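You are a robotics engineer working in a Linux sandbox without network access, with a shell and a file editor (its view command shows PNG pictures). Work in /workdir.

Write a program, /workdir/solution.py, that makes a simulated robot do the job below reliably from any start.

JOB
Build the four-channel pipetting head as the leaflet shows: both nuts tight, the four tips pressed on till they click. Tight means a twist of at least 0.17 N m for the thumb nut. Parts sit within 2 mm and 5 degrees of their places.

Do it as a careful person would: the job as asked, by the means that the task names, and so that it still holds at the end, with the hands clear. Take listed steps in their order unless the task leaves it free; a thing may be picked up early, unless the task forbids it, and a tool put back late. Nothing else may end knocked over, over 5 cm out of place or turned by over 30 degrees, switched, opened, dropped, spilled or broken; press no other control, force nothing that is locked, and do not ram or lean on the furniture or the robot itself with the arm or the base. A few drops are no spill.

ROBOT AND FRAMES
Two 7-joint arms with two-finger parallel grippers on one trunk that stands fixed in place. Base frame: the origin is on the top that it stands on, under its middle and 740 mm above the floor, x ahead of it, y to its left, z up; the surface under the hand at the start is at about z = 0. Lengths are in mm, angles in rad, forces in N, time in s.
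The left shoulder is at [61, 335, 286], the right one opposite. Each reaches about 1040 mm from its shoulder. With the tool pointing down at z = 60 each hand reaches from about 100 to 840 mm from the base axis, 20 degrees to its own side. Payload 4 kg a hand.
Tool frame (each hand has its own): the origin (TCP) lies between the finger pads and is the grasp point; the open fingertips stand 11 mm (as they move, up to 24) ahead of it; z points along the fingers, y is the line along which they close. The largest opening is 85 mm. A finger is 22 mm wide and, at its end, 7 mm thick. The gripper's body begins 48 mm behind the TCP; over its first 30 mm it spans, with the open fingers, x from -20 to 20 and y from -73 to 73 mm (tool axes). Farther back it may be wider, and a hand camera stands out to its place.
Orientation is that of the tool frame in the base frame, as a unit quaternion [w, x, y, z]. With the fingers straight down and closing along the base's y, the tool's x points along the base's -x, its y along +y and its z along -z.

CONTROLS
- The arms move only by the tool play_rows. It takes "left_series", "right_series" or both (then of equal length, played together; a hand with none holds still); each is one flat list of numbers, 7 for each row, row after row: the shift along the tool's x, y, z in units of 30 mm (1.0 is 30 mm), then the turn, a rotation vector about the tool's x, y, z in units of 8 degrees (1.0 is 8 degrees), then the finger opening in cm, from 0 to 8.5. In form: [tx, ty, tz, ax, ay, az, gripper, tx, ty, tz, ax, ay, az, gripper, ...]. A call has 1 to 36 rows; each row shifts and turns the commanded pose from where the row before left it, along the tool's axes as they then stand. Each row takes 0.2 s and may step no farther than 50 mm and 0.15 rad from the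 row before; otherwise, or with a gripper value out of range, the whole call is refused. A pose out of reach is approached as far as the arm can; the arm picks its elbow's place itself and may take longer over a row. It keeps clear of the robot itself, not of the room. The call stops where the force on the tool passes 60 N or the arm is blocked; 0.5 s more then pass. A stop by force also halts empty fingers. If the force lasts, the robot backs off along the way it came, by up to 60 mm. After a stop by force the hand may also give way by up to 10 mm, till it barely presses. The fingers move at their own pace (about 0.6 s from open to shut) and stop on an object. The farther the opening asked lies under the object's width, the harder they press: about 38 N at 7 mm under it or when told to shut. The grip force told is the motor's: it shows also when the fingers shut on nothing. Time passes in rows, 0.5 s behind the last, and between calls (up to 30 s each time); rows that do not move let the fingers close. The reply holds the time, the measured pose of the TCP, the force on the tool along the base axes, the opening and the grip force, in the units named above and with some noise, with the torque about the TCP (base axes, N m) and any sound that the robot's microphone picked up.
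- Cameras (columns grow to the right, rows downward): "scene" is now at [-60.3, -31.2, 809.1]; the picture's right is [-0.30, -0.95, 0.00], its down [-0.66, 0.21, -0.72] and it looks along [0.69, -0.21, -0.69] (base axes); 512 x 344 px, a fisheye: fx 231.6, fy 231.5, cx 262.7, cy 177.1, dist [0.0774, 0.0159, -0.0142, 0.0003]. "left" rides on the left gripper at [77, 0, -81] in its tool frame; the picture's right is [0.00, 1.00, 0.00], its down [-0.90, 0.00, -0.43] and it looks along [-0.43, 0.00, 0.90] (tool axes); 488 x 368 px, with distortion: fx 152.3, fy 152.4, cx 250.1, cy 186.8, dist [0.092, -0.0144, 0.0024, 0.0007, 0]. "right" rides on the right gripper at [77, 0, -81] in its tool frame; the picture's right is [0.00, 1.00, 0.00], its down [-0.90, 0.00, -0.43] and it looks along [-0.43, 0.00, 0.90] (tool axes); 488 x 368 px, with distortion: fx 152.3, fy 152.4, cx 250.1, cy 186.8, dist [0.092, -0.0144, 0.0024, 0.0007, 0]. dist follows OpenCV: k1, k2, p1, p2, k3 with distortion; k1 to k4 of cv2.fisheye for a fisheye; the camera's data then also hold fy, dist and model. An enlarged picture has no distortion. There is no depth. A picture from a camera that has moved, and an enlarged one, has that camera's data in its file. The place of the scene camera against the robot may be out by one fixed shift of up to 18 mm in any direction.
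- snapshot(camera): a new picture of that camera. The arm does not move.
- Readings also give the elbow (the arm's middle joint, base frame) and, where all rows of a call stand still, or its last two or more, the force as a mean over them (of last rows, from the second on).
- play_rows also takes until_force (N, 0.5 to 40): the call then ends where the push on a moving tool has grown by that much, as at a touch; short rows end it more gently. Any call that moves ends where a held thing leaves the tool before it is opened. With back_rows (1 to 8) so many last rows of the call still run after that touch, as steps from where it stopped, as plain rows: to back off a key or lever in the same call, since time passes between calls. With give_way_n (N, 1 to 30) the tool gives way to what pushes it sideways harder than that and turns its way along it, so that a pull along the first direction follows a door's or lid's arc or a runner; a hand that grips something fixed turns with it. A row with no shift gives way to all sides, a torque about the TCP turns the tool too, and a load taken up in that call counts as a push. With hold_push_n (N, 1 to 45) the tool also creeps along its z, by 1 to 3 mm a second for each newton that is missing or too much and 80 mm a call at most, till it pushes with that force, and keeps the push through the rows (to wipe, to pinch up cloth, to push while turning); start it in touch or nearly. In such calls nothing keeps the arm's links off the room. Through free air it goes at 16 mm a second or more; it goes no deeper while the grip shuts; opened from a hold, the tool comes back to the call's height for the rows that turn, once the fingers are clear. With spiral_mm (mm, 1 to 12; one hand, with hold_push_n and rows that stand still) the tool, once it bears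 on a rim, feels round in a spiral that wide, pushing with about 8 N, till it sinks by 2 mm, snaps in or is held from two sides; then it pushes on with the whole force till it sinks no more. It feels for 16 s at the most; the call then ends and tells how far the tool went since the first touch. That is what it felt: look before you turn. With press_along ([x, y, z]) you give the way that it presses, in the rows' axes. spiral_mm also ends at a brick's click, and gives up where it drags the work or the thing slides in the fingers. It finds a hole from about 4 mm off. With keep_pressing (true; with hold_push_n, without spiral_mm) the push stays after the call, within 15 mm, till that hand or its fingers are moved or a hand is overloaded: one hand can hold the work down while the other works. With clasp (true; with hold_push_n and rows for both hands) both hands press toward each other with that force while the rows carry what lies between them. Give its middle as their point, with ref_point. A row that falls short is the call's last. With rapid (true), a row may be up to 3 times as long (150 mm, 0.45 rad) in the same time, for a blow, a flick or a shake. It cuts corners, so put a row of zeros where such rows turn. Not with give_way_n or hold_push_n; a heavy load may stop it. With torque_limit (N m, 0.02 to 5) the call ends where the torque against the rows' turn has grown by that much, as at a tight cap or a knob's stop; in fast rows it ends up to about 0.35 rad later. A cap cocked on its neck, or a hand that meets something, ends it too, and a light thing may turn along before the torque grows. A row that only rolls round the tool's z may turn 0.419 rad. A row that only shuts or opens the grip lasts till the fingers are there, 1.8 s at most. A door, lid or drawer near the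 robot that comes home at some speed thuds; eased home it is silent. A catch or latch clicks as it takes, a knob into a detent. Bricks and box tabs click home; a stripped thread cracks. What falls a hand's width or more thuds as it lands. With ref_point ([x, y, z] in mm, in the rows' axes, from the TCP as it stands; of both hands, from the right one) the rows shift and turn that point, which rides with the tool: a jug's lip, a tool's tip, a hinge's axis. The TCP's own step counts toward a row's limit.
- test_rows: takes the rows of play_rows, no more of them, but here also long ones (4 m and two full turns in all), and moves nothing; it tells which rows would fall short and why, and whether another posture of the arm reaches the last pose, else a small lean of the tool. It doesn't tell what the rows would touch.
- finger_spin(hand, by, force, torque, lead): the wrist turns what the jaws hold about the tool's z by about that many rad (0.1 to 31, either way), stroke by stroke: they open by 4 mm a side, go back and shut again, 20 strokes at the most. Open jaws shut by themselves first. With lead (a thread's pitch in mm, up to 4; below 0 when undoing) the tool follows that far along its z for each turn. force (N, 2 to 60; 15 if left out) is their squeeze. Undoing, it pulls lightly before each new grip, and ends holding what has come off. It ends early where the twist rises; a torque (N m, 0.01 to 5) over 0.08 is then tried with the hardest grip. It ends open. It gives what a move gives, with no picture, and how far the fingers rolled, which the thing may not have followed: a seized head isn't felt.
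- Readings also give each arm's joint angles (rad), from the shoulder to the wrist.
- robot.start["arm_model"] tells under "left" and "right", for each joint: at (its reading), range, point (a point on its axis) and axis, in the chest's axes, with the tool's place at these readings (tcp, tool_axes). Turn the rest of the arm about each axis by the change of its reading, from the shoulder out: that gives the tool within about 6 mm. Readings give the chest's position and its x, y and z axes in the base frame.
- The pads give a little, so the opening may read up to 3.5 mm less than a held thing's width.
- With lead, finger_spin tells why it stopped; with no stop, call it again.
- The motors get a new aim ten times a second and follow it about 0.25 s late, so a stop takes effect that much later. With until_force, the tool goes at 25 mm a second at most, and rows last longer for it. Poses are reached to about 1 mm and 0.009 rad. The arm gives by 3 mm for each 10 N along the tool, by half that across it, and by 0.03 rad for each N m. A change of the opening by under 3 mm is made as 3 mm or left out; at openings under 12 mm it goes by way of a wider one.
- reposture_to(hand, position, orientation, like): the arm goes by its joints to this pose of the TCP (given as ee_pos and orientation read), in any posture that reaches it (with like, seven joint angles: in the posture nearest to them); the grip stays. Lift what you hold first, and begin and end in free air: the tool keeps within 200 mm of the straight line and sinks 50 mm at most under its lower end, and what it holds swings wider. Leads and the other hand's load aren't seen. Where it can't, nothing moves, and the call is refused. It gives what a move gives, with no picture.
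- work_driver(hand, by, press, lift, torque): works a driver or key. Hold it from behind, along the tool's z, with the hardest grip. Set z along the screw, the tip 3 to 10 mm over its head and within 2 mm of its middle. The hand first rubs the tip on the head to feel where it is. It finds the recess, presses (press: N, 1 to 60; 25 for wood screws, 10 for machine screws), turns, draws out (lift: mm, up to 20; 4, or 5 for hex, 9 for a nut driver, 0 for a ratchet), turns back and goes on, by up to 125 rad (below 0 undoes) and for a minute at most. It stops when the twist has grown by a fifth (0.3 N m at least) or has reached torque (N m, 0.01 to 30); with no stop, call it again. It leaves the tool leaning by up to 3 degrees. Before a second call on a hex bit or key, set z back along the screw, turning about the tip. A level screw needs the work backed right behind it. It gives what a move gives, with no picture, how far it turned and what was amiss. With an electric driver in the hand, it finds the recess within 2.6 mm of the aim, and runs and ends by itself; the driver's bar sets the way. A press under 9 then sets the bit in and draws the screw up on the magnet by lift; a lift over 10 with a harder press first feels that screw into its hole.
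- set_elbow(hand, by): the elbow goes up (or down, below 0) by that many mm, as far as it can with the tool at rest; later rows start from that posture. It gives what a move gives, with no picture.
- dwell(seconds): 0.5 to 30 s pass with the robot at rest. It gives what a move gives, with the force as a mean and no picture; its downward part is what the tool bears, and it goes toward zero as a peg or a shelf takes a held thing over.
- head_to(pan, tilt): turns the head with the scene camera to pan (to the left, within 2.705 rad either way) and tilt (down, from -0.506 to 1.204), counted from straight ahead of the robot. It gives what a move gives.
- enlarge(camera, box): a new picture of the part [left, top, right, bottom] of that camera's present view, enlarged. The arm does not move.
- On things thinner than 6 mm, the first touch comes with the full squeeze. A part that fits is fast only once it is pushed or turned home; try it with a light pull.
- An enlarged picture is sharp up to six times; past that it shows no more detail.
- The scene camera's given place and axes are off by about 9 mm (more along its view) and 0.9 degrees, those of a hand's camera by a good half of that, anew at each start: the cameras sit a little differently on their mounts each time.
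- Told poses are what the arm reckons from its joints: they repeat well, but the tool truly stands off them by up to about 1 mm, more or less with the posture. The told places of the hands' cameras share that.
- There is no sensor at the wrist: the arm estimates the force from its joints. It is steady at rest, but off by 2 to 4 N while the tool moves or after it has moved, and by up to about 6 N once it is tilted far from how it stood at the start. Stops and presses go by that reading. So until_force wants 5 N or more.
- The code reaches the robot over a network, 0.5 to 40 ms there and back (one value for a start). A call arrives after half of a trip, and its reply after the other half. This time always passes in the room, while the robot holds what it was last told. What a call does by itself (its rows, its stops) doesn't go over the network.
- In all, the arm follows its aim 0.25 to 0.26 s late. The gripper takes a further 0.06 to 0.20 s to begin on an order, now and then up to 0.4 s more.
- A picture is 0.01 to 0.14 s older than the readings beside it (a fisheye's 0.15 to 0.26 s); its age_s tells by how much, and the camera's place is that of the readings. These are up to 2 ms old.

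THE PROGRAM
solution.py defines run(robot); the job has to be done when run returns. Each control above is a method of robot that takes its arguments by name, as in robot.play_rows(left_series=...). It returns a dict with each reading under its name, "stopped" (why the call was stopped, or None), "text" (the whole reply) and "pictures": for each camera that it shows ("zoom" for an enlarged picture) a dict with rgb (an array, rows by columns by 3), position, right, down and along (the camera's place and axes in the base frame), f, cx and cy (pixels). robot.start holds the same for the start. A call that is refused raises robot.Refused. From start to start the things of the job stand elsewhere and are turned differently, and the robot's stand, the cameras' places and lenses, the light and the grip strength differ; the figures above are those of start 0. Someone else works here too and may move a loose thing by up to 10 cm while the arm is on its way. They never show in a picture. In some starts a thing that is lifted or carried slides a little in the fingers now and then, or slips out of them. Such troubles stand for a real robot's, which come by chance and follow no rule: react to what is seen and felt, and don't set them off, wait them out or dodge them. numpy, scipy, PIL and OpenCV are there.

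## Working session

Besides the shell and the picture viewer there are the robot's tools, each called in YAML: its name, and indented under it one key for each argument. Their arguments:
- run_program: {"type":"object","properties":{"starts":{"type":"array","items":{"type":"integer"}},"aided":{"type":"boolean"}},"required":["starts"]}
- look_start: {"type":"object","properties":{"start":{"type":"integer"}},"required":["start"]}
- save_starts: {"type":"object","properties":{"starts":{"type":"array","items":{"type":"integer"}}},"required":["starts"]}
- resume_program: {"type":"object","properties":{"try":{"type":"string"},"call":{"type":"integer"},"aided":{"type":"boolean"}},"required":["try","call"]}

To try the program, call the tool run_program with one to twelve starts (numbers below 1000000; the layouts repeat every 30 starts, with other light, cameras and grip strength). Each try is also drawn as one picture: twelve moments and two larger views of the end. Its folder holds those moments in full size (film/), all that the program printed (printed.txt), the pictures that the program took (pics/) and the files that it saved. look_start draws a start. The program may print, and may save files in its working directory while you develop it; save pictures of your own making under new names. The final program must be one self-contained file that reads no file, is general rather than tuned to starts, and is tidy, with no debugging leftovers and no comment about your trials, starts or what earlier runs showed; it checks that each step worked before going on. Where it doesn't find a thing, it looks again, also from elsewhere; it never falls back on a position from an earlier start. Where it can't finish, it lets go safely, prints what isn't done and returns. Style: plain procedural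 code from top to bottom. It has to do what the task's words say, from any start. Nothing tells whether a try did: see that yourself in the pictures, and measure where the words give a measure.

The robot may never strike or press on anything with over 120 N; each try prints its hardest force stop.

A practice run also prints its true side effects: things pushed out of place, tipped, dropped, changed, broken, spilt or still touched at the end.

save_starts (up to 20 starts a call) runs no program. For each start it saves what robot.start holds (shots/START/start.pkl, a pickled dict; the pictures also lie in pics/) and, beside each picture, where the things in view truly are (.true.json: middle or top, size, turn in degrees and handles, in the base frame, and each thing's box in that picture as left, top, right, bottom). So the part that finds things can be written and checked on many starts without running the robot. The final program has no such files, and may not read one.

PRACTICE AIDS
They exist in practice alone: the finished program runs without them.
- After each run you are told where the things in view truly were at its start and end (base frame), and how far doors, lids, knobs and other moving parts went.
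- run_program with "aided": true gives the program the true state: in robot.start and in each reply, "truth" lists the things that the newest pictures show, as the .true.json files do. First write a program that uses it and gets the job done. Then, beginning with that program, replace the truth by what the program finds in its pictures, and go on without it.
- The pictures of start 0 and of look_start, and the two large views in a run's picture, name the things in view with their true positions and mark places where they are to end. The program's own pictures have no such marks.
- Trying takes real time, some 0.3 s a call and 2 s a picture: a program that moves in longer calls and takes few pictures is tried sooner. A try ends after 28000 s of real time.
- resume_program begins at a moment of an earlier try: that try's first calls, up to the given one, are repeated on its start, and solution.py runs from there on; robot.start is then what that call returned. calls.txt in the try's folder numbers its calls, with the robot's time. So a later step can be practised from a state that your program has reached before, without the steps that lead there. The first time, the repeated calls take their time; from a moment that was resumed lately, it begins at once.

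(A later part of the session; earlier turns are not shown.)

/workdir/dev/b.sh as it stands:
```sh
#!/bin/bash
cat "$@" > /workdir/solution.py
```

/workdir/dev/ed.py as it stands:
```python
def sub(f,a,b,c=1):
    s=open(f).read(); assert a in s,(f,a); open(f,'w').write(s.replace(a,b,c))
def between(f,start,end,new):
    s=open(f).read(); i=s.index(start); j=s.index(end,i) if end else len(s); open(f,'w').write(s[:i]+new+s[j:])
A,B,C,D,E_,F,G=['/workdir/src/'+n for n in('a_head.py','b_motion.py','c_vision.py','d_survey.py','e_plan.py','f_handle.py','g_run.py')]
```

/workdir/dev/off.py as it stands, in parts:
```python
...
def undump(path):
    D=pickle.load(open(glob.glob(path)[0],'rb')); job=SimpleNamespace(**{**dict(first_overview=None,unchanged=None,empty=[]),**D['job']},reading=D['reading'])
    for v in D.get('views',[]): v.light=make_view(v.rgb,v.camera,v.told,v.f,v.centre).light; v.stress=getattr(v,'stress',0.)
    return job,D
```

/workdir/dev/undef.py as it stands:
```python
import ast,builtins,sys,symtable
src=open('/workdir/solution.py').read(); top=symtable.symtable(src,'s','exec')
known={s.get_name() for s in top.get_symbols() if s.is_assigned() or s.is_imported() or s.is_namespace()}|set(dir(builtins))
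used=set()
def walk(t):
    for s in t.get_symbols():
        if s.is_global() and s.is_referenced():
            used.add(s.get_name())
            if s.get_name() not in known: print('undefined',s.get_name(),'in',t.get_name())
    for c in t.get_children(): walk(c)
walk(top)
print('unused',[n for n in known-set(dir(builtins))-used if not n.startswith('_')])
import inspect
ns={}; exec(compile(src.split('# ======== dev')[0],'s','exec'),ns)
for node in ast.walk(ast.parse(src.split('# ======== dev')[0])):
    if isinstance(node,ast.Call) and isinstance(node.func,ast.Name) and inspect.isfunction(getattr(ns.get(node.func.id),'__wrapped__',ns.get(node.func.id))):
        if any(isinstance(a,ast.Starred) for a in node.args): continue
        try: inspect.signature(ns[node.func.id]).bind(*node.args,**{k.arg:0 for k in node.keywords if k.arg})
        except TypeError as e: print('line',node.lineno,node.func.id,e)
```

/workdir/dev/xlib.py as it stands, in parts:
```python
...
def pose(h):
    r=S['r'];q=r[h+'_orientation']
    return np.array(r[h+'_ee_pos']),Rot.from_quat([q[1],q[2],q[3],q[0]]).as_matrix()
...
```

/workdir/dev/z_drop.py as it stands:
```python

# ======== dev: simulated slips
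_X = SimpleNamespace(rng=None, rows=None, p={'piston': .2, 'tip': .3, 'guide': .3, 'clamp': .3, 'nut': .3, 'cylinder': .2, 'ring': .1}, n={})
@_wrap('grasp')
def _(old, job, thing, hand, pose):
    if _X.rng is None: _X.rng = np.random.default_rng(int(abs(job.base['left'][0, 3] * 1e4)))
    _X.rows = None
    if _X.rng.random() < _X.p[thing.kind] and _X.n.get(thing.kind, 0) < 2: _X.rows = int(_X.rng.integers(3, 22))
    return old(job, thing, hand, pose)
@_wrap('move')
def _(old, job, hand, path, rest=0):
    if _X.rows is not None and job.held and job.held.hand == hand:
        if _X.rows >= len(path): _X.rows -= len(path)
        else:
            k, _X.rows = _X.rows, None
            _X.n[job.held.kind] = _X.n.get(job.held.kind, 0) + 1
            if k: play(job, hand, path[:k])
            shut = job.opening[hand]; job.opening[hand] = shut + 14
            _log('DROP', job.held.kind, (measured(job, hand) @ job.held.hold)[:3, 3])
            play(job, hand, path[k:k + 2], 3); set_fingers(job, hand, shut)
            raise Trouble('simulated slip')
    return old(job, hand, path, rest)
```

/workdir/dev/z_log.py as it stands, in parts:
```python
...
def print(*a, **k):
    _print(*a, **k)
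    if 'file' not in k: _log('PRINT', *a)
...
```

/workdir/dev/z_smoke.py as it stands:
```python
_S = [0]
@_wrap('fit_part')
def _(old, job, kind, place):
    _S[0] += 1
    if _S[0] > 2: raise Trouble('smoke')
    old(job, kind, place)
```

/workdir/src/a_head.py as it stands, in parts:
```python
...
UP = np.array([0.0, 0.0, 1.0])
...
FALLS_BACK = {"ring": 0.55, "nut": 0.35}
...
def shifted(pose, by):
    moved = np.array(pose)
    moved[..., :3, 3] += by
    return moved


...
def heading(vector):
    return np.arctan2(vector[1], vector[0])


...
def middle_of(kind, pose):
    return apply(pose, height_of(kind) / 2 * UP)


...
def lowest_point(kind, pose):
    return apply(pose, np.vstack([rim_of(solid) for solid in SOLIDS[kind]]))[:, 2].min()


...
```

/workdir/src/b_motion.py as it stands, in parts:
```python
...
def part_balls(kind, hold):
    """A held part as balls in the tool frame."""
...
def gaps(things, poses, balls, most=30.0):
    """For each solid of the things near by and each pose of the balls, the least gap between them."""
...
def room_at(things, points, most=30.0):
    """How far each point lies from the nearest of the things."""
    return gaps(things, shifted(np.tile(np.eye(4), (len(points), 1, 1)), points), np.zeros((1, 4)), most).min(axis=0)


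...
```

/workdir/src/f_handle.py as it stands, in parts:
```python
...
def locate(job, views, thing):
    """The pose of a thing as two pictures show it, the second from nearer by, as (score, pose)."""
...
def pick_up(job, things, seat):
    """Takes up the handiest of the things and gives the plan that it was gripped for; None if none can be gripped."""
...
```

```bash
cd /workdir && cat > /tmp/t.py <<'E'
exec(open('dev/off.py').read())
job,D=undump('runs/028_start39/dbg/020_loc.pkl'); thing=D['thing']; thing.pose=locate(job,D['views'],thing)[1]
others, balls = [other for other in job.things if other is not thing], part_balls(thing.kind, np.eye(4))
firm = [other for other in others if other.kind not in FALLS_BACK or not other.seen_by]
middle=middle_of(thing.kind,thing.pose)
for yaw in heading(thing.pose[:3, 0]) + np.arange(16) * np.pi / 8:
    way = np.array([np.cos(yaw), np.sin(yaw), 0])
    slid = np.array([shifted(thing.pose, length * way + 2 * UP) for length in range(5, 70, 5)])
    length = 5 * np.argmin([*(gaps(firm, slid, balls).min(axis=0) > -2), False])
    behind = middle - np.outer(np.arange(10, 130, 2), way)
    behind = behind[np.argmax(room_at([thing], behind) > 16)]
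    behind[2] = lowest_point(thing.kind, thing.pose) + 2.5
    print(way,length,behind,room_at([o for o in others if o.kind!='table'],[behind]))
E
python3 /tmp/t.py
```

```text
[0.1 1.  0. ] 65 [ 341.88 -166.22    2.5 ] [-2.5]
[-0.29  0.96  0.  ] 40 [ 377.63 -139.06    2.5 ] [22.49]
[-0.63  0.77  0.  ] 15 [383.13 -93.87   2.5 ] [14.23]
[-0.88  0.47  0.  ] 10 [384.44 -73.74   2.5 ] [-2.5]
[-1.   0.1  0. ] 10 [386.53 -60.1    2.5 ] [4.17]
[-0.96 -0.29  0.  ] 10 [387.14 -46.32   2.5 ] [16.87]
[-0.77 -0.63  0.  ] 5 [389.8  -26.32   2.5 ] [30.]
[-0.47 -0.88  0.  ] 5 [393.25  19.08   2.5 ] [30.]
[-0.1 -1.   0. ] 5 [363.5   52.71   2.5 ] [30.]
[ 0.29 -0.96  0.  ] 10 [327.75  25.55   2.5 ] [30.]
[ 0.63 -0.77  0.  ] 10 [322.25 -19.64   2.5 ] [10.45]
[ 0.88 -0.47  0.  ] 15 [320.95 -39.78   2.5 ] [1.03]
[ 1.  -0.1  0. ] 60 [318.86 -53.41   2.5 ] [-1.08]
[0.96 0.29 0.  ] 65 [318.24 -67.2    2.5 ] [-1.7]
[0.77 0.63 0.  ] 65 [315.58 -87.2    2.5 ] [-2.5]
[0.47 0.88 0.  ] 65 [ 312.13 -132.59    2.5 ] [-2.5]
```

```bash
cd /workdir && python3 - <<'E'
exec(open('dev/ed.py').read())
between(G,'    needed = []\n','        plan = pick_up(job, [other], None)','''    needed = 0
    for count in range(len(near), 0, -1):
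        rest = [other for other in job.things if not any(other is gone for gone in near[:count])]
        if not planner(SimpleNamespace(**{**vars(job), "things": rest}), thing):
            break
        needed = count
    for other in (near[:needed][::-1] + near[needed:])[:4] if needed else ():
''')
E
dev/b.sh src/*.py dev/z_log.py dev/z_smoke.py && python3 dev/undef.py
```

```text
unused ['run']
```

run_program:
  starts: [74,76]
  aided: true

```text
start 74: the program ran to its end; ended at 211 s after 132 calls; force stops 0; side effects: none; picture: runs/029_start74/film.png
truly, at the start (base frame, mm): piston middle [240.0, 261.0, 46.0], turned 118.0 degrees; seal ring middle [210.0, -51.0, 5.0], turned 10.0 degrees; cylinder middle [361.0, 8.0, 32.0], turned 154.0 degrees; piston middle [260.0, 224.0, 46.0], turned 118.0 degrees; seal ring middle [228.0, 62.0, 5.0], turned 38.0 degrees; cylinder middle [399.0, -244.0, 32.0], turned 94.0 degrees; piston middle [280.0, 187.0, 46.0], turned 118.0 degrees; seal ring middle [440.0, -175.0, 5.0], turned 137.0 degrees; cylinder middle [351.0, -251.0, 32.0], turned 22.0 degrees; piston middle [300.0, 150.0, 46.0], turned 118.0 degrees; seal ring middle [224.0, 143.0, 17.0], turned -12.0 degrees; guide plate middle [429.0, 136.0, 18.0], turned -80.0 degrees; clamp plate middle [488.0, 146.0, 18.0], turned -80.0 degrees; pipette tip middle [259.0, -320.0, 54.0], turned 80.0 degrees; thumb nut middle [413.0, -69.0, 7.0], turned -158.0 degrees; thumb nut middle [413.0, -287.0, 7.0], turned 128.0 degrees
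truly, at the end (base frame, mm): piston middle [240.0, 261.0, 46.0], turned 118.0 degrees; seal ring middle [210.0, -51.0, 5.0], turned 10.0 degrees; cylinder middle [361.0, 8.0, 32.0], turned 154.0 degrees; piston middle [280.0, -81.0, 62.0], turned 124.0 degrees; seal ring middle [228.0, 62.0, 5.0], turned 38.0 degrees; cylinder middle [399.0, -244.0, 32.0], turned 94.0 degrees; piston middle [280.0, -54.0, 62.0], turned -135.0 degrees; seal ring middle [440.0, -175.0, 5.0], turned 137.0 degrees; cylinder middle [351.0, -251.0, 32.0], turned 22.0 degrees; piston middle [300.0, 150.0, 46.0], turned 118.0 degrees; seal ring middle [224.0, 143.0, 17.0], turned -12.0 degrees; cylinder middle [175.0, -203.0, 32.0], turned -64.0 degrees; guide plate middle [429.0, 136.0, 18.0], turned -80.0 degrees; clamp plate middle [488.0, 146.0, 18.0], turned -80.0 degrees; pipette tip middle [259.0, -320.0, 54.0], turned 80.0 degrees; pipette tip middle [237.0, -444.0, 54.0], turned 80.0 degrees
Stopped: smoke. Not done: piston, piston, guide plate, seal ring, seal ring, seal ring, seal ring, cylinder, cylinder, cylinder, cylinder, clamp plate, thumb nut, thumb nut, tip, tip, tip, tip

start 76: the program ran to its end; ended at 271 s after 150 calls; force stops 0; side effects: none; picture: runs/029_start76/film.png
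truly, at the start (base frame, mm): piston middle [295.0, 258.0, 46.0], turned 90.0 degrees; seal ring middle [335.0, 270.0, 8.0], turned -84.0 degrees; cylinder middle [204.0, -434.0, 32.0], turned -175.0 degrees; piston middle [295.0, 216.0, 46.0], turned 90.0 degrees; cylinder middle [137.0, -277.0, 32.0], turned -26.0 degrees; piston middle [295.0, 174.0, 46.0], turned 90.0 degrees; seal ring middle [175.0, -12.0, 5.0], turned 42.0 degrees; cylinder middle [352.0, -19.0, 32.0], turned 141.0 degrees; piston middle [295.0, 132.0, 46.0], turned 90.0 degrees; seal ring middle [348.0, -132.0, 5.0], turned 2.0 degrees; cylinder middle [141.0, -222.0, 32.0], turned 169.0 degrees; guide plate middle [384.0, 240.0, 18.0], turned -92.0 degrees; clamp plate middle [444.0, 238.0, 18.0], turned -92.0 degrees; pipette tip middle [322.0, -228.0, 54.0], turned 73.0 degrees; pipette tip middle [310.0, -268.0, 54.0], turned 73.0 degrees; pipette tip middle [297.0, -308.0, 54.0], turned 73.0 degrees
truly, at the end (base frame, mm): piston middle [295.0, 258.0, 46.0], turned 90.0 degrees; seal ring middle [335.0, 270.0, 8.0], turned -84.0 degrees; cylinder middle [204.0, -434.0, 32.0], turned -175.0 degrees; piston middle [295.0, 216.0, 46.0], turned 90.0 degrees; cylinder middle [137.0, -277.0, 32.0], turned -26.0 degrees; piston middle [280.0, -5.0, 62.0], turned -157.0 degrees; seal ring middle [175.0, -12.0, 5.0], turned 42.0 degrees; cylinder middle [352.0, -19.0, 32.0], turned 141.0 degrees; piston middle [280.0, -31.0, 62.0], turned 101.0 degrees; seal ring middle [348.0, -132.0, 5.0], turned 2.0 degrees; guide plate middle [384.0, 240.0, 18.0], turned -92.0 degrees; clamp plate middle [444.0, 238.0, 18.0], turned -92.0 degrees; pipette tip middle [322.0, -228.0, 54.0], turned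 73.0 degrees; pipette tip middle [297.0, -308.0, 54.0], turned 73.0 degrees; thumb nut middle [164.0, 50.0, 7.0], turned 121.0 degrees; thumb nut middle [401.0, -259.0, 7.0], turned -169.0 degrees
Stopped: smoke. Not done: piston, piston, guide plate, seal ring, seal ring, seal ring, seal ring, cylinder, cylinder, cylinder, cylinder, clamp plate, thumb nut, thumb nut, tip, tip, tip, tip
```

```bash
cd /workdir && dev/b.sh src/*.py dev/z_log.py dev/z_drop.py && python3 dev/undef.py; rm -rf old/src_030; cp -r src old/src_030
```

```text
unused ['run']
```

run_program:
  starts: [69,71,72,73,74,75,76,77]
  aided: true

```text
start 69: the program ran to its end; ended at 1167 s after 1032 calls; force stops 0; side effects: none; picture: runs/030_start69/film.png
truly, at the start (base frame, mm): piston middle [221.0, 163.0, 46.0], turned 93.0 degrees; seal ring middle [379.0, -71.0, 5.0], turned -163.0 degrees; cylinder middle [382.0, -354.0, 32.0], turned -24.0 degrees; piston middle [224.0, 121.0, 46.0], turned 93.0 degrees; cylinder middle [411.0, -166.0, 32.0], turned 120.0 degrees; piston middle [226.0, 79.0, 46.0], turned 93.0 degrees; seal ring middle [197.0, -48.0, 5.0], turned 14.0 degrees; cylinder middle [345.0, -162.0, 32.0], turned 2.0 degrees; piston middle [228.0, 37.0, 46.0], turned 93.0 degrees; seal ring middle [360.0, -112.0, 5.0], turned -154.0 degrees; cylinder middle [205.0, -273.0, 32.0], turned 166.0 degrees; guide plate middle [459.0, 73.0, 18.0], turned -89.0 degrees; clamp plate middle [519.0, 74.0, 18.0], turned -89.0 degrees; pipette tip middle [289.0, -326.0, 54.0], turned 98.0 degrees; pipette tip middle [294.0, -368.0, 54.0], turned 98.0 degrees; pipette tip middle [300.0, -410.0, 54.0], turned 98.0 degrees
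truly, at the end (base frame, mm): piston middle [280.0, -185.0, 62.0], turned -157.0 degrees; seal ring middle [280.0, -132.0, 75.0], turned -163.0 degrees; cylinder middle [280.0, -104.0, 111.0], turned 89.0 degrees; piston middle [280.0, -159.0, 62.0], turned 90.0 degrees; cylinder middle [280.0, -185.0, 111.0], turned 99.0 degrees; piston middle [280.0, -132.0, 62.0], turned 78.0 degrees; seal ring middle [280.0, -159.0, 75.0], turned -8.0 degrees; cylinder middle [280.0, -159.0, 111.0], turned -106.0 degrees; piston middle [280.0, -105.0, 62.0], turned 90.0 degrees; seal ring middle [280.0, -104.0, 75.0], turned 83.0 degrees; cylinder middle [280.0, -132.0, 111.0], turned 155.0 degrees; guide plate middle [280.0, -145.0, 66.0], turned -90.0 degrees; clamp plate middle [280.0, -145.0, 124.0], turned -90.0 degrees; pipette tip middle [289.0, -326.0, 54.0], turned 98.0 degrees; pipette tip middle [294.0, -368.0, 54.0], turned 98.0 degrees; pipette tip middle [300.0, -410.0, 54.0], turned 98.0 degrees
Trying again: simulated slip.
Trying again: simulated slip.
Trying again: simulated slip.
Trying again: simulated slip.
Trying again: simulated slip.
Trying again: simulated slip.
Trying again: no hand can get there.
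Trying again: no hand can get there.
Trying again: no hand can get there.
Trying again: no hand can get there.
Trying again: no hand can get there.
Trying again: no hand can get there.
Trying again: no hand can get there.
Trying again: no hand can get there.
Trying again: no hand can get there.
Trying again: no hand can get there.
Trying again: no hand can get there.
Trying again: no hand can get there.
Trying again: no hand can get there.
Trying again: no hand can get there.
Stopped: a thumb nut could not be fitted. Not done: thumb nut, tip, tip, tip, tip

start 71: the program ran to its end; ended at 827 s after 595 calls; force stops 0; side effects: none; picture: runs/030_start71/film.png
truly, at the start (base frame, mm): piston middle [274.0, 310.0, 46.0], turned 91.0 degrees; seal ring middle [382.0, -19.0, 5.0], turned -88.0 degrees; cylinder middle [454.0, -98.0, 32.0], turned 29.0 degrees; piston middle [274.0, 268.0, 46.0], turned 91.0 degrees; seal ring middle [587.0, 148.0, 5.0], turned 99.0 degrees; cylinder middle [461.0, 38.0, 32.0], turned 147.0 degrees; piston middle [275.0, 226.0, 46.0], turned 91.0 degrees; seal ring middle [400.0, 62.0, 5.0], turned -168.0 degrees; cylinder middle [218.0, -195.0, 44.0], turned -57.0 degrees; piston middle [275.0, 184.0, 46.0], turned 91.0 degrees; seal ring middle [387.0, -82.0, 5.0], turned 13.0 degrees; cylinder middle [424.0, -55.0, 32.0], turned 166.0 degrees; guide plate middle [370.0, 206.0, 18.0], turned -79.0 degrees; clamp plate middle [429.0, 217.0, 18.0], turned -79.0 degrees; pipette tip middle [259.0, -202.0, 54.0], turned 102.0 degrees; pipette tip middle [267.0, -243.0, 54.0], turned 102.0 degrees
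truly, at the end (base frame, mm): piston middle [242.0, 20.0, 23.0], turned 77.0 degrees; seal ring middle [382.0, -19.0, 5.0], turned -88.0 degrees; cylinder middle [454.0, -98.0, 32.0], turned 29.0 degrees; piston middle [321.0, 35.0, 23.0], turned -88.0 degrees; seal ring middle [587.0, 148.0, 5.0], turned 99.0 degrees; cylinder middle [461.0, 38.0, 32.0], turned 147.0 degrees; piston middle [280.0, 46.0, 62.0], turned 89.0 degrees; seal ring middle [400.0, 62.0, 5.0], turned -168.0 degrees; cylinder middle [218.0, -195.0, 44.0], turned -57.0 degrees; piston middle [280.0, -9.0, 62.0], turned 28.0 degrees; seal ring middle [387.0, -82.0, 5.0], turned 13.0 degrees; cylinder middle [424.0, -55.0, 32.0], turned 166.0 degrees; guide plate middle [370.0, 206.0, 18.0], turned -79.0 degrees; clamp plate middle [429.0, 217.0, 18.0], turned -79.0 degrees; pipette tip middle [259.0, -202.0, 54.0], turned 102.0 degrees; pipette tip middle [267.0, -243.0, 54.0], turned 102.0 degrees
Trying again: simulated slip.
Trying again: the right hand did not get to [280.  19. 123.] (stopped in row 7 (right hand): the held thing left the tool; the commanded pose is now the measured one).
Trying again: simulated slip.
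Trying again: the piston is not where it was.
Trying again: the left hand did not get to [242. -58.  63.] (stopped in row 4 (left hand): the held thing left the tool; the commanded pose is now the measured one).
Trying again: the piston is not where it was.
Trying again: the piston is not where it was.
Trying again: the piston is not where it was.
Trying again: the left hand did not get to [242. -54.  63.] (stopped in row 5 (left hand): the held thing left the tool; the commanded pose is now the measured one).
Trying again: the left hand did not get to [242. -58.  64.] (stopped in row 4 (left hand): the held thing left the tool; the commanded pose is now the measured one).
Trying again: the piston is not where it was.
Trying again: the piston is not where it was.
Trying again: the piston cannot be reached.
Trying again: the piston cannot be reached.
Trying again: the piston cannot be reached.
Trying again: the piston cannot be reached.
Trying again: the piston cannot be reached.
Trying again: the piston cannot be reached.
Trying again: the piston cannot be reached.
Trying again: the piston cannot be reached.
Stopped: a piston could not be fitted. Not done: piston, guide plate, seal ring, seal ring, seal ring, seal ring, cylinder, cylinder, cylinder, cylinder, clamp plate, thumb nut, thumb nut, tip, tip, tip, tip

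start 72: the program ran to its end; ended at 1665 s after 916 calls; force stops 0; side effects: none; picture: runs/030_start72/film.png
truly, at the start (base frame, mm): piston middle [354.0, 210.0, 46.0], turned 79.0 degrees; seal ring middle [472.0, -17.0, 5.0], turned -115.0 degrees; cylinder middle [418.0, -113.0, 8.0], turned 91.0 degrees; piston middle [346.0, 169.0, 46.0], turned 79.0 degrees; seal ring middle [160.0, -40.0, 5.0], turned 151.0 degrees; cylinder middle [249.0, -6.0, 8.0], turned 92.0 degrees; piston middle [338.0, 128.0, 46.0], turned 79.0 degrees; seal ring middle [132.0, 55.0, 5.0], turned 45.0 degrees; cylinder middle [497.0, -152.0, 32.0], turned 23.0 degrees; piston middle [331.0, 86.0, 46.0], turned 79.0 degrees; seal ring middle [212.0, -86.0, 5.0], turned -103.0 degrees; cylinder middle [211.0, -409.0, 32.0], turned -132.0 degrees; guide plate middle [454.0, 184.0, 18.0], turned -98.0 degrees; clamp plate middle [514.0, 176.0, 18.0], turned -98.0 degrees; pipette tip middle [227.0, -212.0, 54.0], turned 112.0 degrees; pipette tip middle [242.0, -252.0, 54.0], turned 112.0 degrees
truly, at the end (base frame, mm): piston middle [330.0, -81.0, 62.0], turned 90.0 degrees; seal ring middle [330.0, -54.0, 75.0], turned -115.0 degrees; cylinder middle [330.0, -108.0, 111.0], turned 102.0 degrees; piston middle [330.0, -54.0, 62.0], turned 90.0 degrees; seal ring middle [330.0, -108.0, 75.0], turned 139.0 degrees; cylinder middle [330.0, -135.0, 111.0], turned 18.0 degrees; piston middle [330.0, -135.0, 62.0], turned 79.0 degrees; seal ring middle [330.0, -135.0, 75.0], turned 147.0 degrees; cylinder middle [330.0, -54.0, 111.0], turned 22.0 degrees; piston middle [330.0, -108.0, 62.0], turned 78.0 degrees; seal ring middle [330.0, -81.0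, 75.0], turned -102.0 degrees; cylinder middle [330.0, -82.0, 111.0], turned -143.0 degrees; guide plate middle [330.0, -95.0, 66.0], turned -90.0 degrees; clamp plate middle [330.0, -94.0, 124.0], turned -90.0 degrees; pipette tip middle [330.0, -82.0, 170.0], turned 114.0 degrees; pipette tip middle [330.0, -108.0, 170.0], turned 91.0 degrees
Trying again: simulated slip.
Trying again: simulated slip.
Trying again: simulated slip.
Trying again: simulated slip.
Trying again: simulated slip.
Trying again: simulated slip.
The pipetting head is built.

start 73: the program ran to its end; ended at 1823 s after 969 calls; force stops 0; side effects: none; picture: runs/030_start73/film.png
truly, at the start (base frame, mm): piston middle [353.0, 254.0, 46.0], turned 94.0 degrees; seal ring middle [357.0, 37.0, 13.0], turned 30.0 degrees; cylinder middle [493.0, -126.0, 32.0], turned -130.0 degrees; piston middle [356.0, 212.0, 46.0], turned 94.0 degrees; seal ring middle [457.0, -57.0, 5.0], turned -50.0 degrees; cylinder middle [392.0, -326.0, 32.0], turned 158.0 degrees; piston middle [359.0, 170.0, 46.0], turned 94.0 degrees; cylinder middle [416.0, -145.0, 32.0], turned -157.0 degrees; piston middle [362.0, 128.0, 46.0], turned 94.0 degrees; seal ring middle [197.0, -154.0, 5.0], turned -97.0 degrees; cylinder middle [372.0, -418.0, 32.0], turned -131.0 degrees; guide plate middle [483.0, 207.0, 18.0], turned -89.0 degrees; clamp plate middle [543.0, 208.0, 18.0], turned -89.0 degrees; pipette tip middle [330.0, -211.0, 54.0], turned 95.0 degrees; pipette tip middle [333.0, -252.0, 54.0], turned 95.0 degrees; pipette tip middle [336.0, -294.0, 54.0], turned 95.0 degrees
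truly, at the end (base frame, mm): piston middle [330.0, -32.0, 62.0], turned 31.0 degrees; seal ring middle [330.0, -86.0, 75.0], turned 109.0 degrees; cylinder middle [330.0, -58.0, 111.0], turned -129.0 degrees; piston middle [330.0, -85.0, 62.0], turned 3.0 degrees; seal ring middle [330.0, -4.0, 75.0], turned -50.0 degrees; cylinder middle [331.0, -32.0, 111.0], turned -124.0 degrees; piston middle [330.0, -4.0, 62.0], turned 101.0 degrees; seal ring middle [330.0, -59.0, 75.0], turned 45.0 degrees; cylinder middle [330.0, -4.0, 111.0], turned -168.0 degrees; piston middle [330.0, -59.0, 62.0], turned 79.0 degrees; seal ring middle [330.0, -32.0, 75.0], turned -96.0 degrees; cylinder middle [330.0, -86.0, 111.0], turned -131.0 degrees; guide plate middle [330.0, -45.0, 66.0], turned -90.0 degrees; clamp plate middle [330.0, -45.0, 124.0], turned -90.0 degrees; pipette tip middle [330.0, -86.0, 170.0], turned -103.0 degrees; pipette tip middle [330.0, -5.0, 170.0], turned 79.0 degrees
Trying again: simulated slip.
Trying again: the fingers did not get round the piston.
Trying again: simulated slip.
Trying again: simulated slip.
Trying again: simulated slip.
The pipetting head is built.

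start 74: the program ran to its end; ended at 2256 s after 1465 calls; force stops 0; side effects: none; picture: runs/030_start74/film.png
truly, at the start (base frame, mm): piston middle [240.0, 261.0, 46.0], turned 118.0 degrees; seal ring middle [210.0, -51.0, 5.0], turned 10.0 degrees; cylinder middle [361.0, 8.0, 32.0], turned 154.0 degrees; piston middle [260.0, 224.0, 46.0], turned 118.0 degrees; seal ring middle [228.0, 62.0, 5.0], turned 38.0 degrees; cylinder middle [399.0, -244.0, 32.0], turned 94.0 degrees; piston middle [280.0, 187.0, 46.0], turned 118.0 degrees; seal ring middle [440.0, -175.0, 5.0], turned 137.0 degrees; cylinder middle [351.0, -251.0, 32.0], turned 22.0 degrees; piston middle [300.0, 150.0, 46.0], turned 118.0 degrees; seal ring middle [224.0, 143.0, 17.0], turned -12.0 degrees; guide plate middle [429.0, 136.0, 18.0], turned -80.0 degrees; clamp plate middle [488.0, 146.0, 18.0], turned -80.0 degrees; pipette tip middle [259.0, -320.0, 54.0], turned 80.0 degrees; thumb nut middle [413.0, -69.0, 7.0], turned -158.0 degrees; thumb nut middle [413.0, -287.0, 7.0], turned 128.0 degrees
truly, at the end (base frame, mm): piston middle [280.0, -135.0, 62.0], turned 124.0 degrees; seal ring middle [280.0, -135.0, 75.0], turned 94.0 degrees; cylinder middle [280.0, -135.0, 111.0], turned -175.0 degrees; piston middle [280.0, -108.0, 62.0], turned 112.0 degrees; seal ring middle [280.0, -108.0, 75.0], turned 141.0 degrees; cylinder middle [280.0, -54.0, 111.0], turned 162.0 degrees; piston middle [280.0, -54.0, 62.0], turned -135.0 degrees; seal ring middle [280.0, -81.0, 75.0], turned 96.0 degrees; cylinder middle [280.0, -81.0, 111.0], turned -34.0 degrees; piston middle [280.0, -81.0, 62.0], turned 135.0 degrees; seal ring middle [280.0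, -54.0, 75.0], turned 9.0 degrees; guide plate middle [280.0, -95.0, 66.0], turned -90.0 degrees; clamp plate middle [280.0, -95.0, 124.0], turned -90.0 degrees; pipette tip middle [259.0, -320.0, 54.0], turned 80.0 degrees; thumb nut middle [334.0, -93.0, 12.0], turned 177.0 degrees; thumb nut middle [280.0, -17.0, 134.0], turned -153.0 degrees
Trying again: simulated slip.
Trying again: simulated slip.
Trying again: the fingers did not get round the seal ring.
Trying again: simulated slip.
Trying again: simulated slip.
Trying again: simulated slip.
Trying again: simulated slip.
Trying again: simulated slip.
Trying again: the thumb nut is not where it was.
Trying again: the fingers did not get round the thumb nut.
Trying again: the thumb nut is not where it was.
Trying again: the thumb nut is not where it was.
Stopped: a thumb nut could not be found. Not done: thumb nut, tip, tip, tip, tip

start 75: the program ran to its end; ended at 3429 s after 1901 calls; force stops 0; side effects: none; picture: runs/030_start75/film.png
truly, at the start (base frame, mm): piston middle [345.0, 258.0, 46.0], turned 90.0 degrees; seal ring middle [190.0, 166.0, 5.0], turned -71.0 degrees; cylinder middle [513.0, -21.0, 32.0], turned 172.0 degrees; piston middle [345.0, 216.0, 46.0], turned 90.0 degrees; seal ring middle [209.0, 247.0, 5.0], turned -62.0 degrees; cylinder middle [512.0, -290.0, 8.0], turned -2.0 degrees; piston middle [345.0, 174.0, 46.0], turned 90.0 degrees; seal ring middle [405.0, 361.0, 5.0], turned 147.0 degrees; cylinder middle [243.0, -57.0, 32.0], turned -77.0 degrees; piston middle [345.0, 132.0, 46.0], turned 90.0 degrees; seal ring middle [316.0, 323.0, 5.0], turned -101.0 degrees; cylinder middle [192.0, -204.0, 32.0], turned 139.0 degrees; guide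 plate middle [453.0, 233.0, 18.0], turned -100.0 degrees; clamp plate middle [512.0, 223.0, 18.0], turned -100.0 degrees; pipette tip middle [474.0, -248.0, 54.0], turned 64.0 degrees; pipette tip middle [456.0, -286.0, 54.0], turned 64.0 degrees
truly, at the end (base frame, mm): piston middle [330.0, -58.0, 62.0], turned 1.0 degrees; seal ring middle [330.0, -86.0, 75.0], turned -71.0 degrees; cylinder middle [330.0, -31.0, 111.0], turned 172.0 degrees; piston middle [330.0, -4.0, 62.0], turned 90.0 degrees; seal ring middle [330.0, -31.0, 75.0], turned -17.0 degrees; cylinder middle [330.0, -85.0, 111.0], turned -180.0 degrees; piston middle [330.0, -31.0, 62.0], turned 101.0 degrees; seal ring middle [330.0, -4.0, 75.0], turned 148.0 degrees; cylinder middle [331.0, -4.0, 111.0], turned -99.0 degrees; piston middle [330.0, -86.0, 62.0], turned 90.0 degrees; seal ring middle [330.0, -58.0, 75.0], turned -90.0 degrees; cylinder middle [330.0, -59.0, 111.0], turned -128.0 degrees; guide plate middle [330.0, -45.0, 66.0], turned -90.0 degrees; clamp plate middle [330.0, -45.0, 124.0], turned 90.0 degrees; pipette tip middle [330.0, -59.0, 170.0], turned 78.0 degrees; pipette tip middle [330.0, -85.0, 170.0], turned 44.0 degrees
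Trying again: simulated slip.
Trying again: simulated slip.
Trying again: the cylinder is not where it was.
Trying again: the cylinder is not where it was.
Trying again: the cylinder is not where it was.
Trying again: the cylinder is not where it was.
Trying again: the cylinder is not where it was.
Trying again: the cylinder is not where it was.
Trying again: the cylinder is not where it was.
Trying again: the cylinder is not where it was.
Trying again: the cylinder is not where it was.
Trying again: the thumb nut is not where it was.
Trying again: simulated slip.
Trying again: simulated slip.
The pipetting head is built.

start 76: the program ran to its end; ended at 1169 s after 680 calls; force stops 0; side effects: none; picture: runs/030_start76/film.png
truly, at the start (base frame, mm): piston middle [295.0, 258.0, 46.0], turned 90.0 degrees; seal ring middle [335.0, 270.0, 8.0], turned -84.0 degrees; cylinder middle [204.0, -434.0, 32.0], turned -175.0 degrees; piston middle [295.0, 216.0, 46.0], turned 90.0 degrees; cylinder middle [137.0, -277.0, 32.0], turned -26.0 degrees; piston middle [295.0, 174.0, 46.0], turned 90.0 degrees; seal ring middle [175.0, -12.0, 5.0], turned 42.0 degrees; cylinder middle [352.0, -19.0, 32.0], turned 141.0 degrees; piston middle [295.0, 132.0, 46.0], turned 90.0 degrees; seal ring middle [348.0, -132.0, 5.0], turned 2.0 degrees; cylinder middle [141.0, -222.0, 32.0], turned 169.0 degrees; guide plate middle [384.0, 240.0, 18.0], turned -92.0 degrees; clamp plate middle [444.0, 238.0, 18.0], turned -92.0 degrees; pipette tip middle [322.0, -228.0, 54.0], turned 73.0 degrees; pipette tip middle [310.0, -268.0, 54.0], turned 73.0 degrees; pipette tip middle [297.0, -308.0, 54.0], turned 73.0 degrees
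truly, at the end (base frame, mm): piston middle [280.0, -85.0, 62.0], turned 90.0 degrees; seal ring middle [280.0, -85.0, 75.0], turned -153.0 degrees; piston middle [280.0, -58.0, 62.0], turned 90.0 degrees; piston middle [280.0, -4.0, 62.0], turned -158.0 degrees; seal ring middle [280.0, -32.0, 75.0], turned 41.0 degrees; cylinder middle [281.0, -5.0, 111.0], turned -151.0 degrees; piston middle [280.0, -31.0, 62.0], turned 101.0 degrees; seal ring middle [280.0, -58.0, 75.0], turned -111.0 degrees; guide plate middle [280.0, -45.0, 66.0], turned -90.0 degrees; clamp plate middle [280.0, -45.0, 124.0], turned -90.0 degrees; pipette tip middle [322.0, -228.0, 54.0], turned 73.0 degrees; thumb nut middle [113.0, -307.0, 12.0], turned -120.0 degrees; thumb nut middle [280.0, 33.0, 134.0], turned -124.0 degrees
Trying again: simulated slip.
Trying again: simulated slip.
Trying again: simulated slip.
Trying again: simulated slip.
Trying again: the thumb nut cannot be reached.
Trying again: the thumb nut cannot be reached.
Trying again: the thumb nut cannot be reached.
Trying again: the thumb nut cannot be reached.
Trying again: the thumb nut cannot be reached.
Trying again: the thumb nut cannot be reached.
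Trying again: the thumb nut cannot be reached.
Trying again: the thumb nut cannot be reached.
Trying again: the thumb nut cannot be reached.
Trying again: the thumb nut cannot be reached.
Trying again: the thumb nut cannot be reached.
Trying again: the thumb nut cannot be reached.
Trying again: the thumb nut cannot be reached.
Stopped: a thumb nut could not be fitted. Not done: thumb nut, tip, tip, tip, tip

start 77: the program ran to its end; ended at 500 s after 315 calls; force stops 0; side effects: none; picture: runs/030_start77/film.png
truly, at the start (base frame, mm): piston middle [115.0, 98.0, 46.0], turned 140.0 degrees; seal ring middle [130.0, 32.0, 17.0], turned 35.0 degrees; cylinder middle [216.0, -141.0, 32.0], turned 84.0 degrees; piston middle [147.0, 71.0, 46.0], turned 140.0 degrees; seal ring middle [336.0, -55.0, 5.0], turned -100.0 degrees; cylinder middle [634.0, -352.0, 32.0], turned 153.0 degrees; piston middle [179.0, 44.0, 46.0], turned 140.0 degrees; seal ring middle [159.0, -106.0, 5.0], turned 30.0 degrees; cylinder middle [600.0, -231.0, 32.0], turned 121.0 degrees; piston middle [212.0, 17.0, 46.0], turned 140.0 degrees; seal ring middle [307.0, 6.0, 5.0], turned 97.0 degrees; cylinder middle [294.0, -405.0, 8.0], turned 146.0 degrees; guide plate middle [269.0, 138.0, 18.0], turned -55.0 degrees; clamp plate middle [318.0, 173.0, 18.0], turned -55.0 degrees; pipette tip middle [330.0, -292.0, 54.0], turned 146.0 degrees; pipette tip middle [365.0, -315.0, 54.0], turned 146.0 degrees
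truly, at the end (base frame, mm): piston middle [308.0, -124.0, 62.0], turned 113.0 degrees; seal ring middle [130.0, 32.0, 17.0], turned 35.0 degrees; cylinder middle [216.0, -141.0, 32.0], turned 84.0 degrees; piston middle [346.0, -162.0, 62.0], turned 33.0 degrees; seal ring middle [336.0, -55.0, 5.0], turned -100.0 degrees; cylinder middle [634.0, -352.0, 32.0], turned 153.0 degrees; piston middle [284.0, -69.0, 12.0], turned 55.0 degrees; seal ring middle [159.0, -106.0, 5.0], turned 30.0 degrees; cylinder middle [601.0, -232.0, 32.0], turned 121.0 degrees; piston middle [326.0, -143.0, 62.0], turned 113.0 degrees; seal ring middle [307.0, 6.0, 5.0], turned 97.0 degrees; cylinder middle [294.0, -405.0, 8.0], turned 146.0 degrees; guide plate middle [269.0, 138.0, 18.0], turned -55.0 degrees; clamp plate middle [318.0, 173.0, 18.0], turned -55.0 degrees; pipette tip middle [330.0, -292.0, 54.0], turned 146.0 degrees; pipette tip middle [365.0, -315.0, 54.0], turned 146.0 degrees
Trying again: simulated slip.
Trying again: simulated slip.
Trying again: the piston cannot be reached.
Trying again: the piston cannot be reached.
Trying again: the piston cannot be reached.
Trying again: the piston cannot be reached.
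Trying again: the piston cannot be reached.
Trying again: the piston cannot be reached.
Trying again: the piston cannot be reached.
Trying again: the piston cannot be reached.
Trying again: the piston cannot be reached.
Trying again: the piston cannot be reached.
Trying again: the piston cannot be reached.
Trying again: the piston cannot be reached.
Trying again: the piston cannot be reached.
Trying again: the piston cannot be reached.
Stopped: a piston could not be fitted. Not done: piston, guide plate, seal ring, seal ring, seal ring, seal ring, cylinder, cylinder, cylinder, cylinder, clamp plate, thumb nut, thumb nut, tip, tip, tip, tip
```

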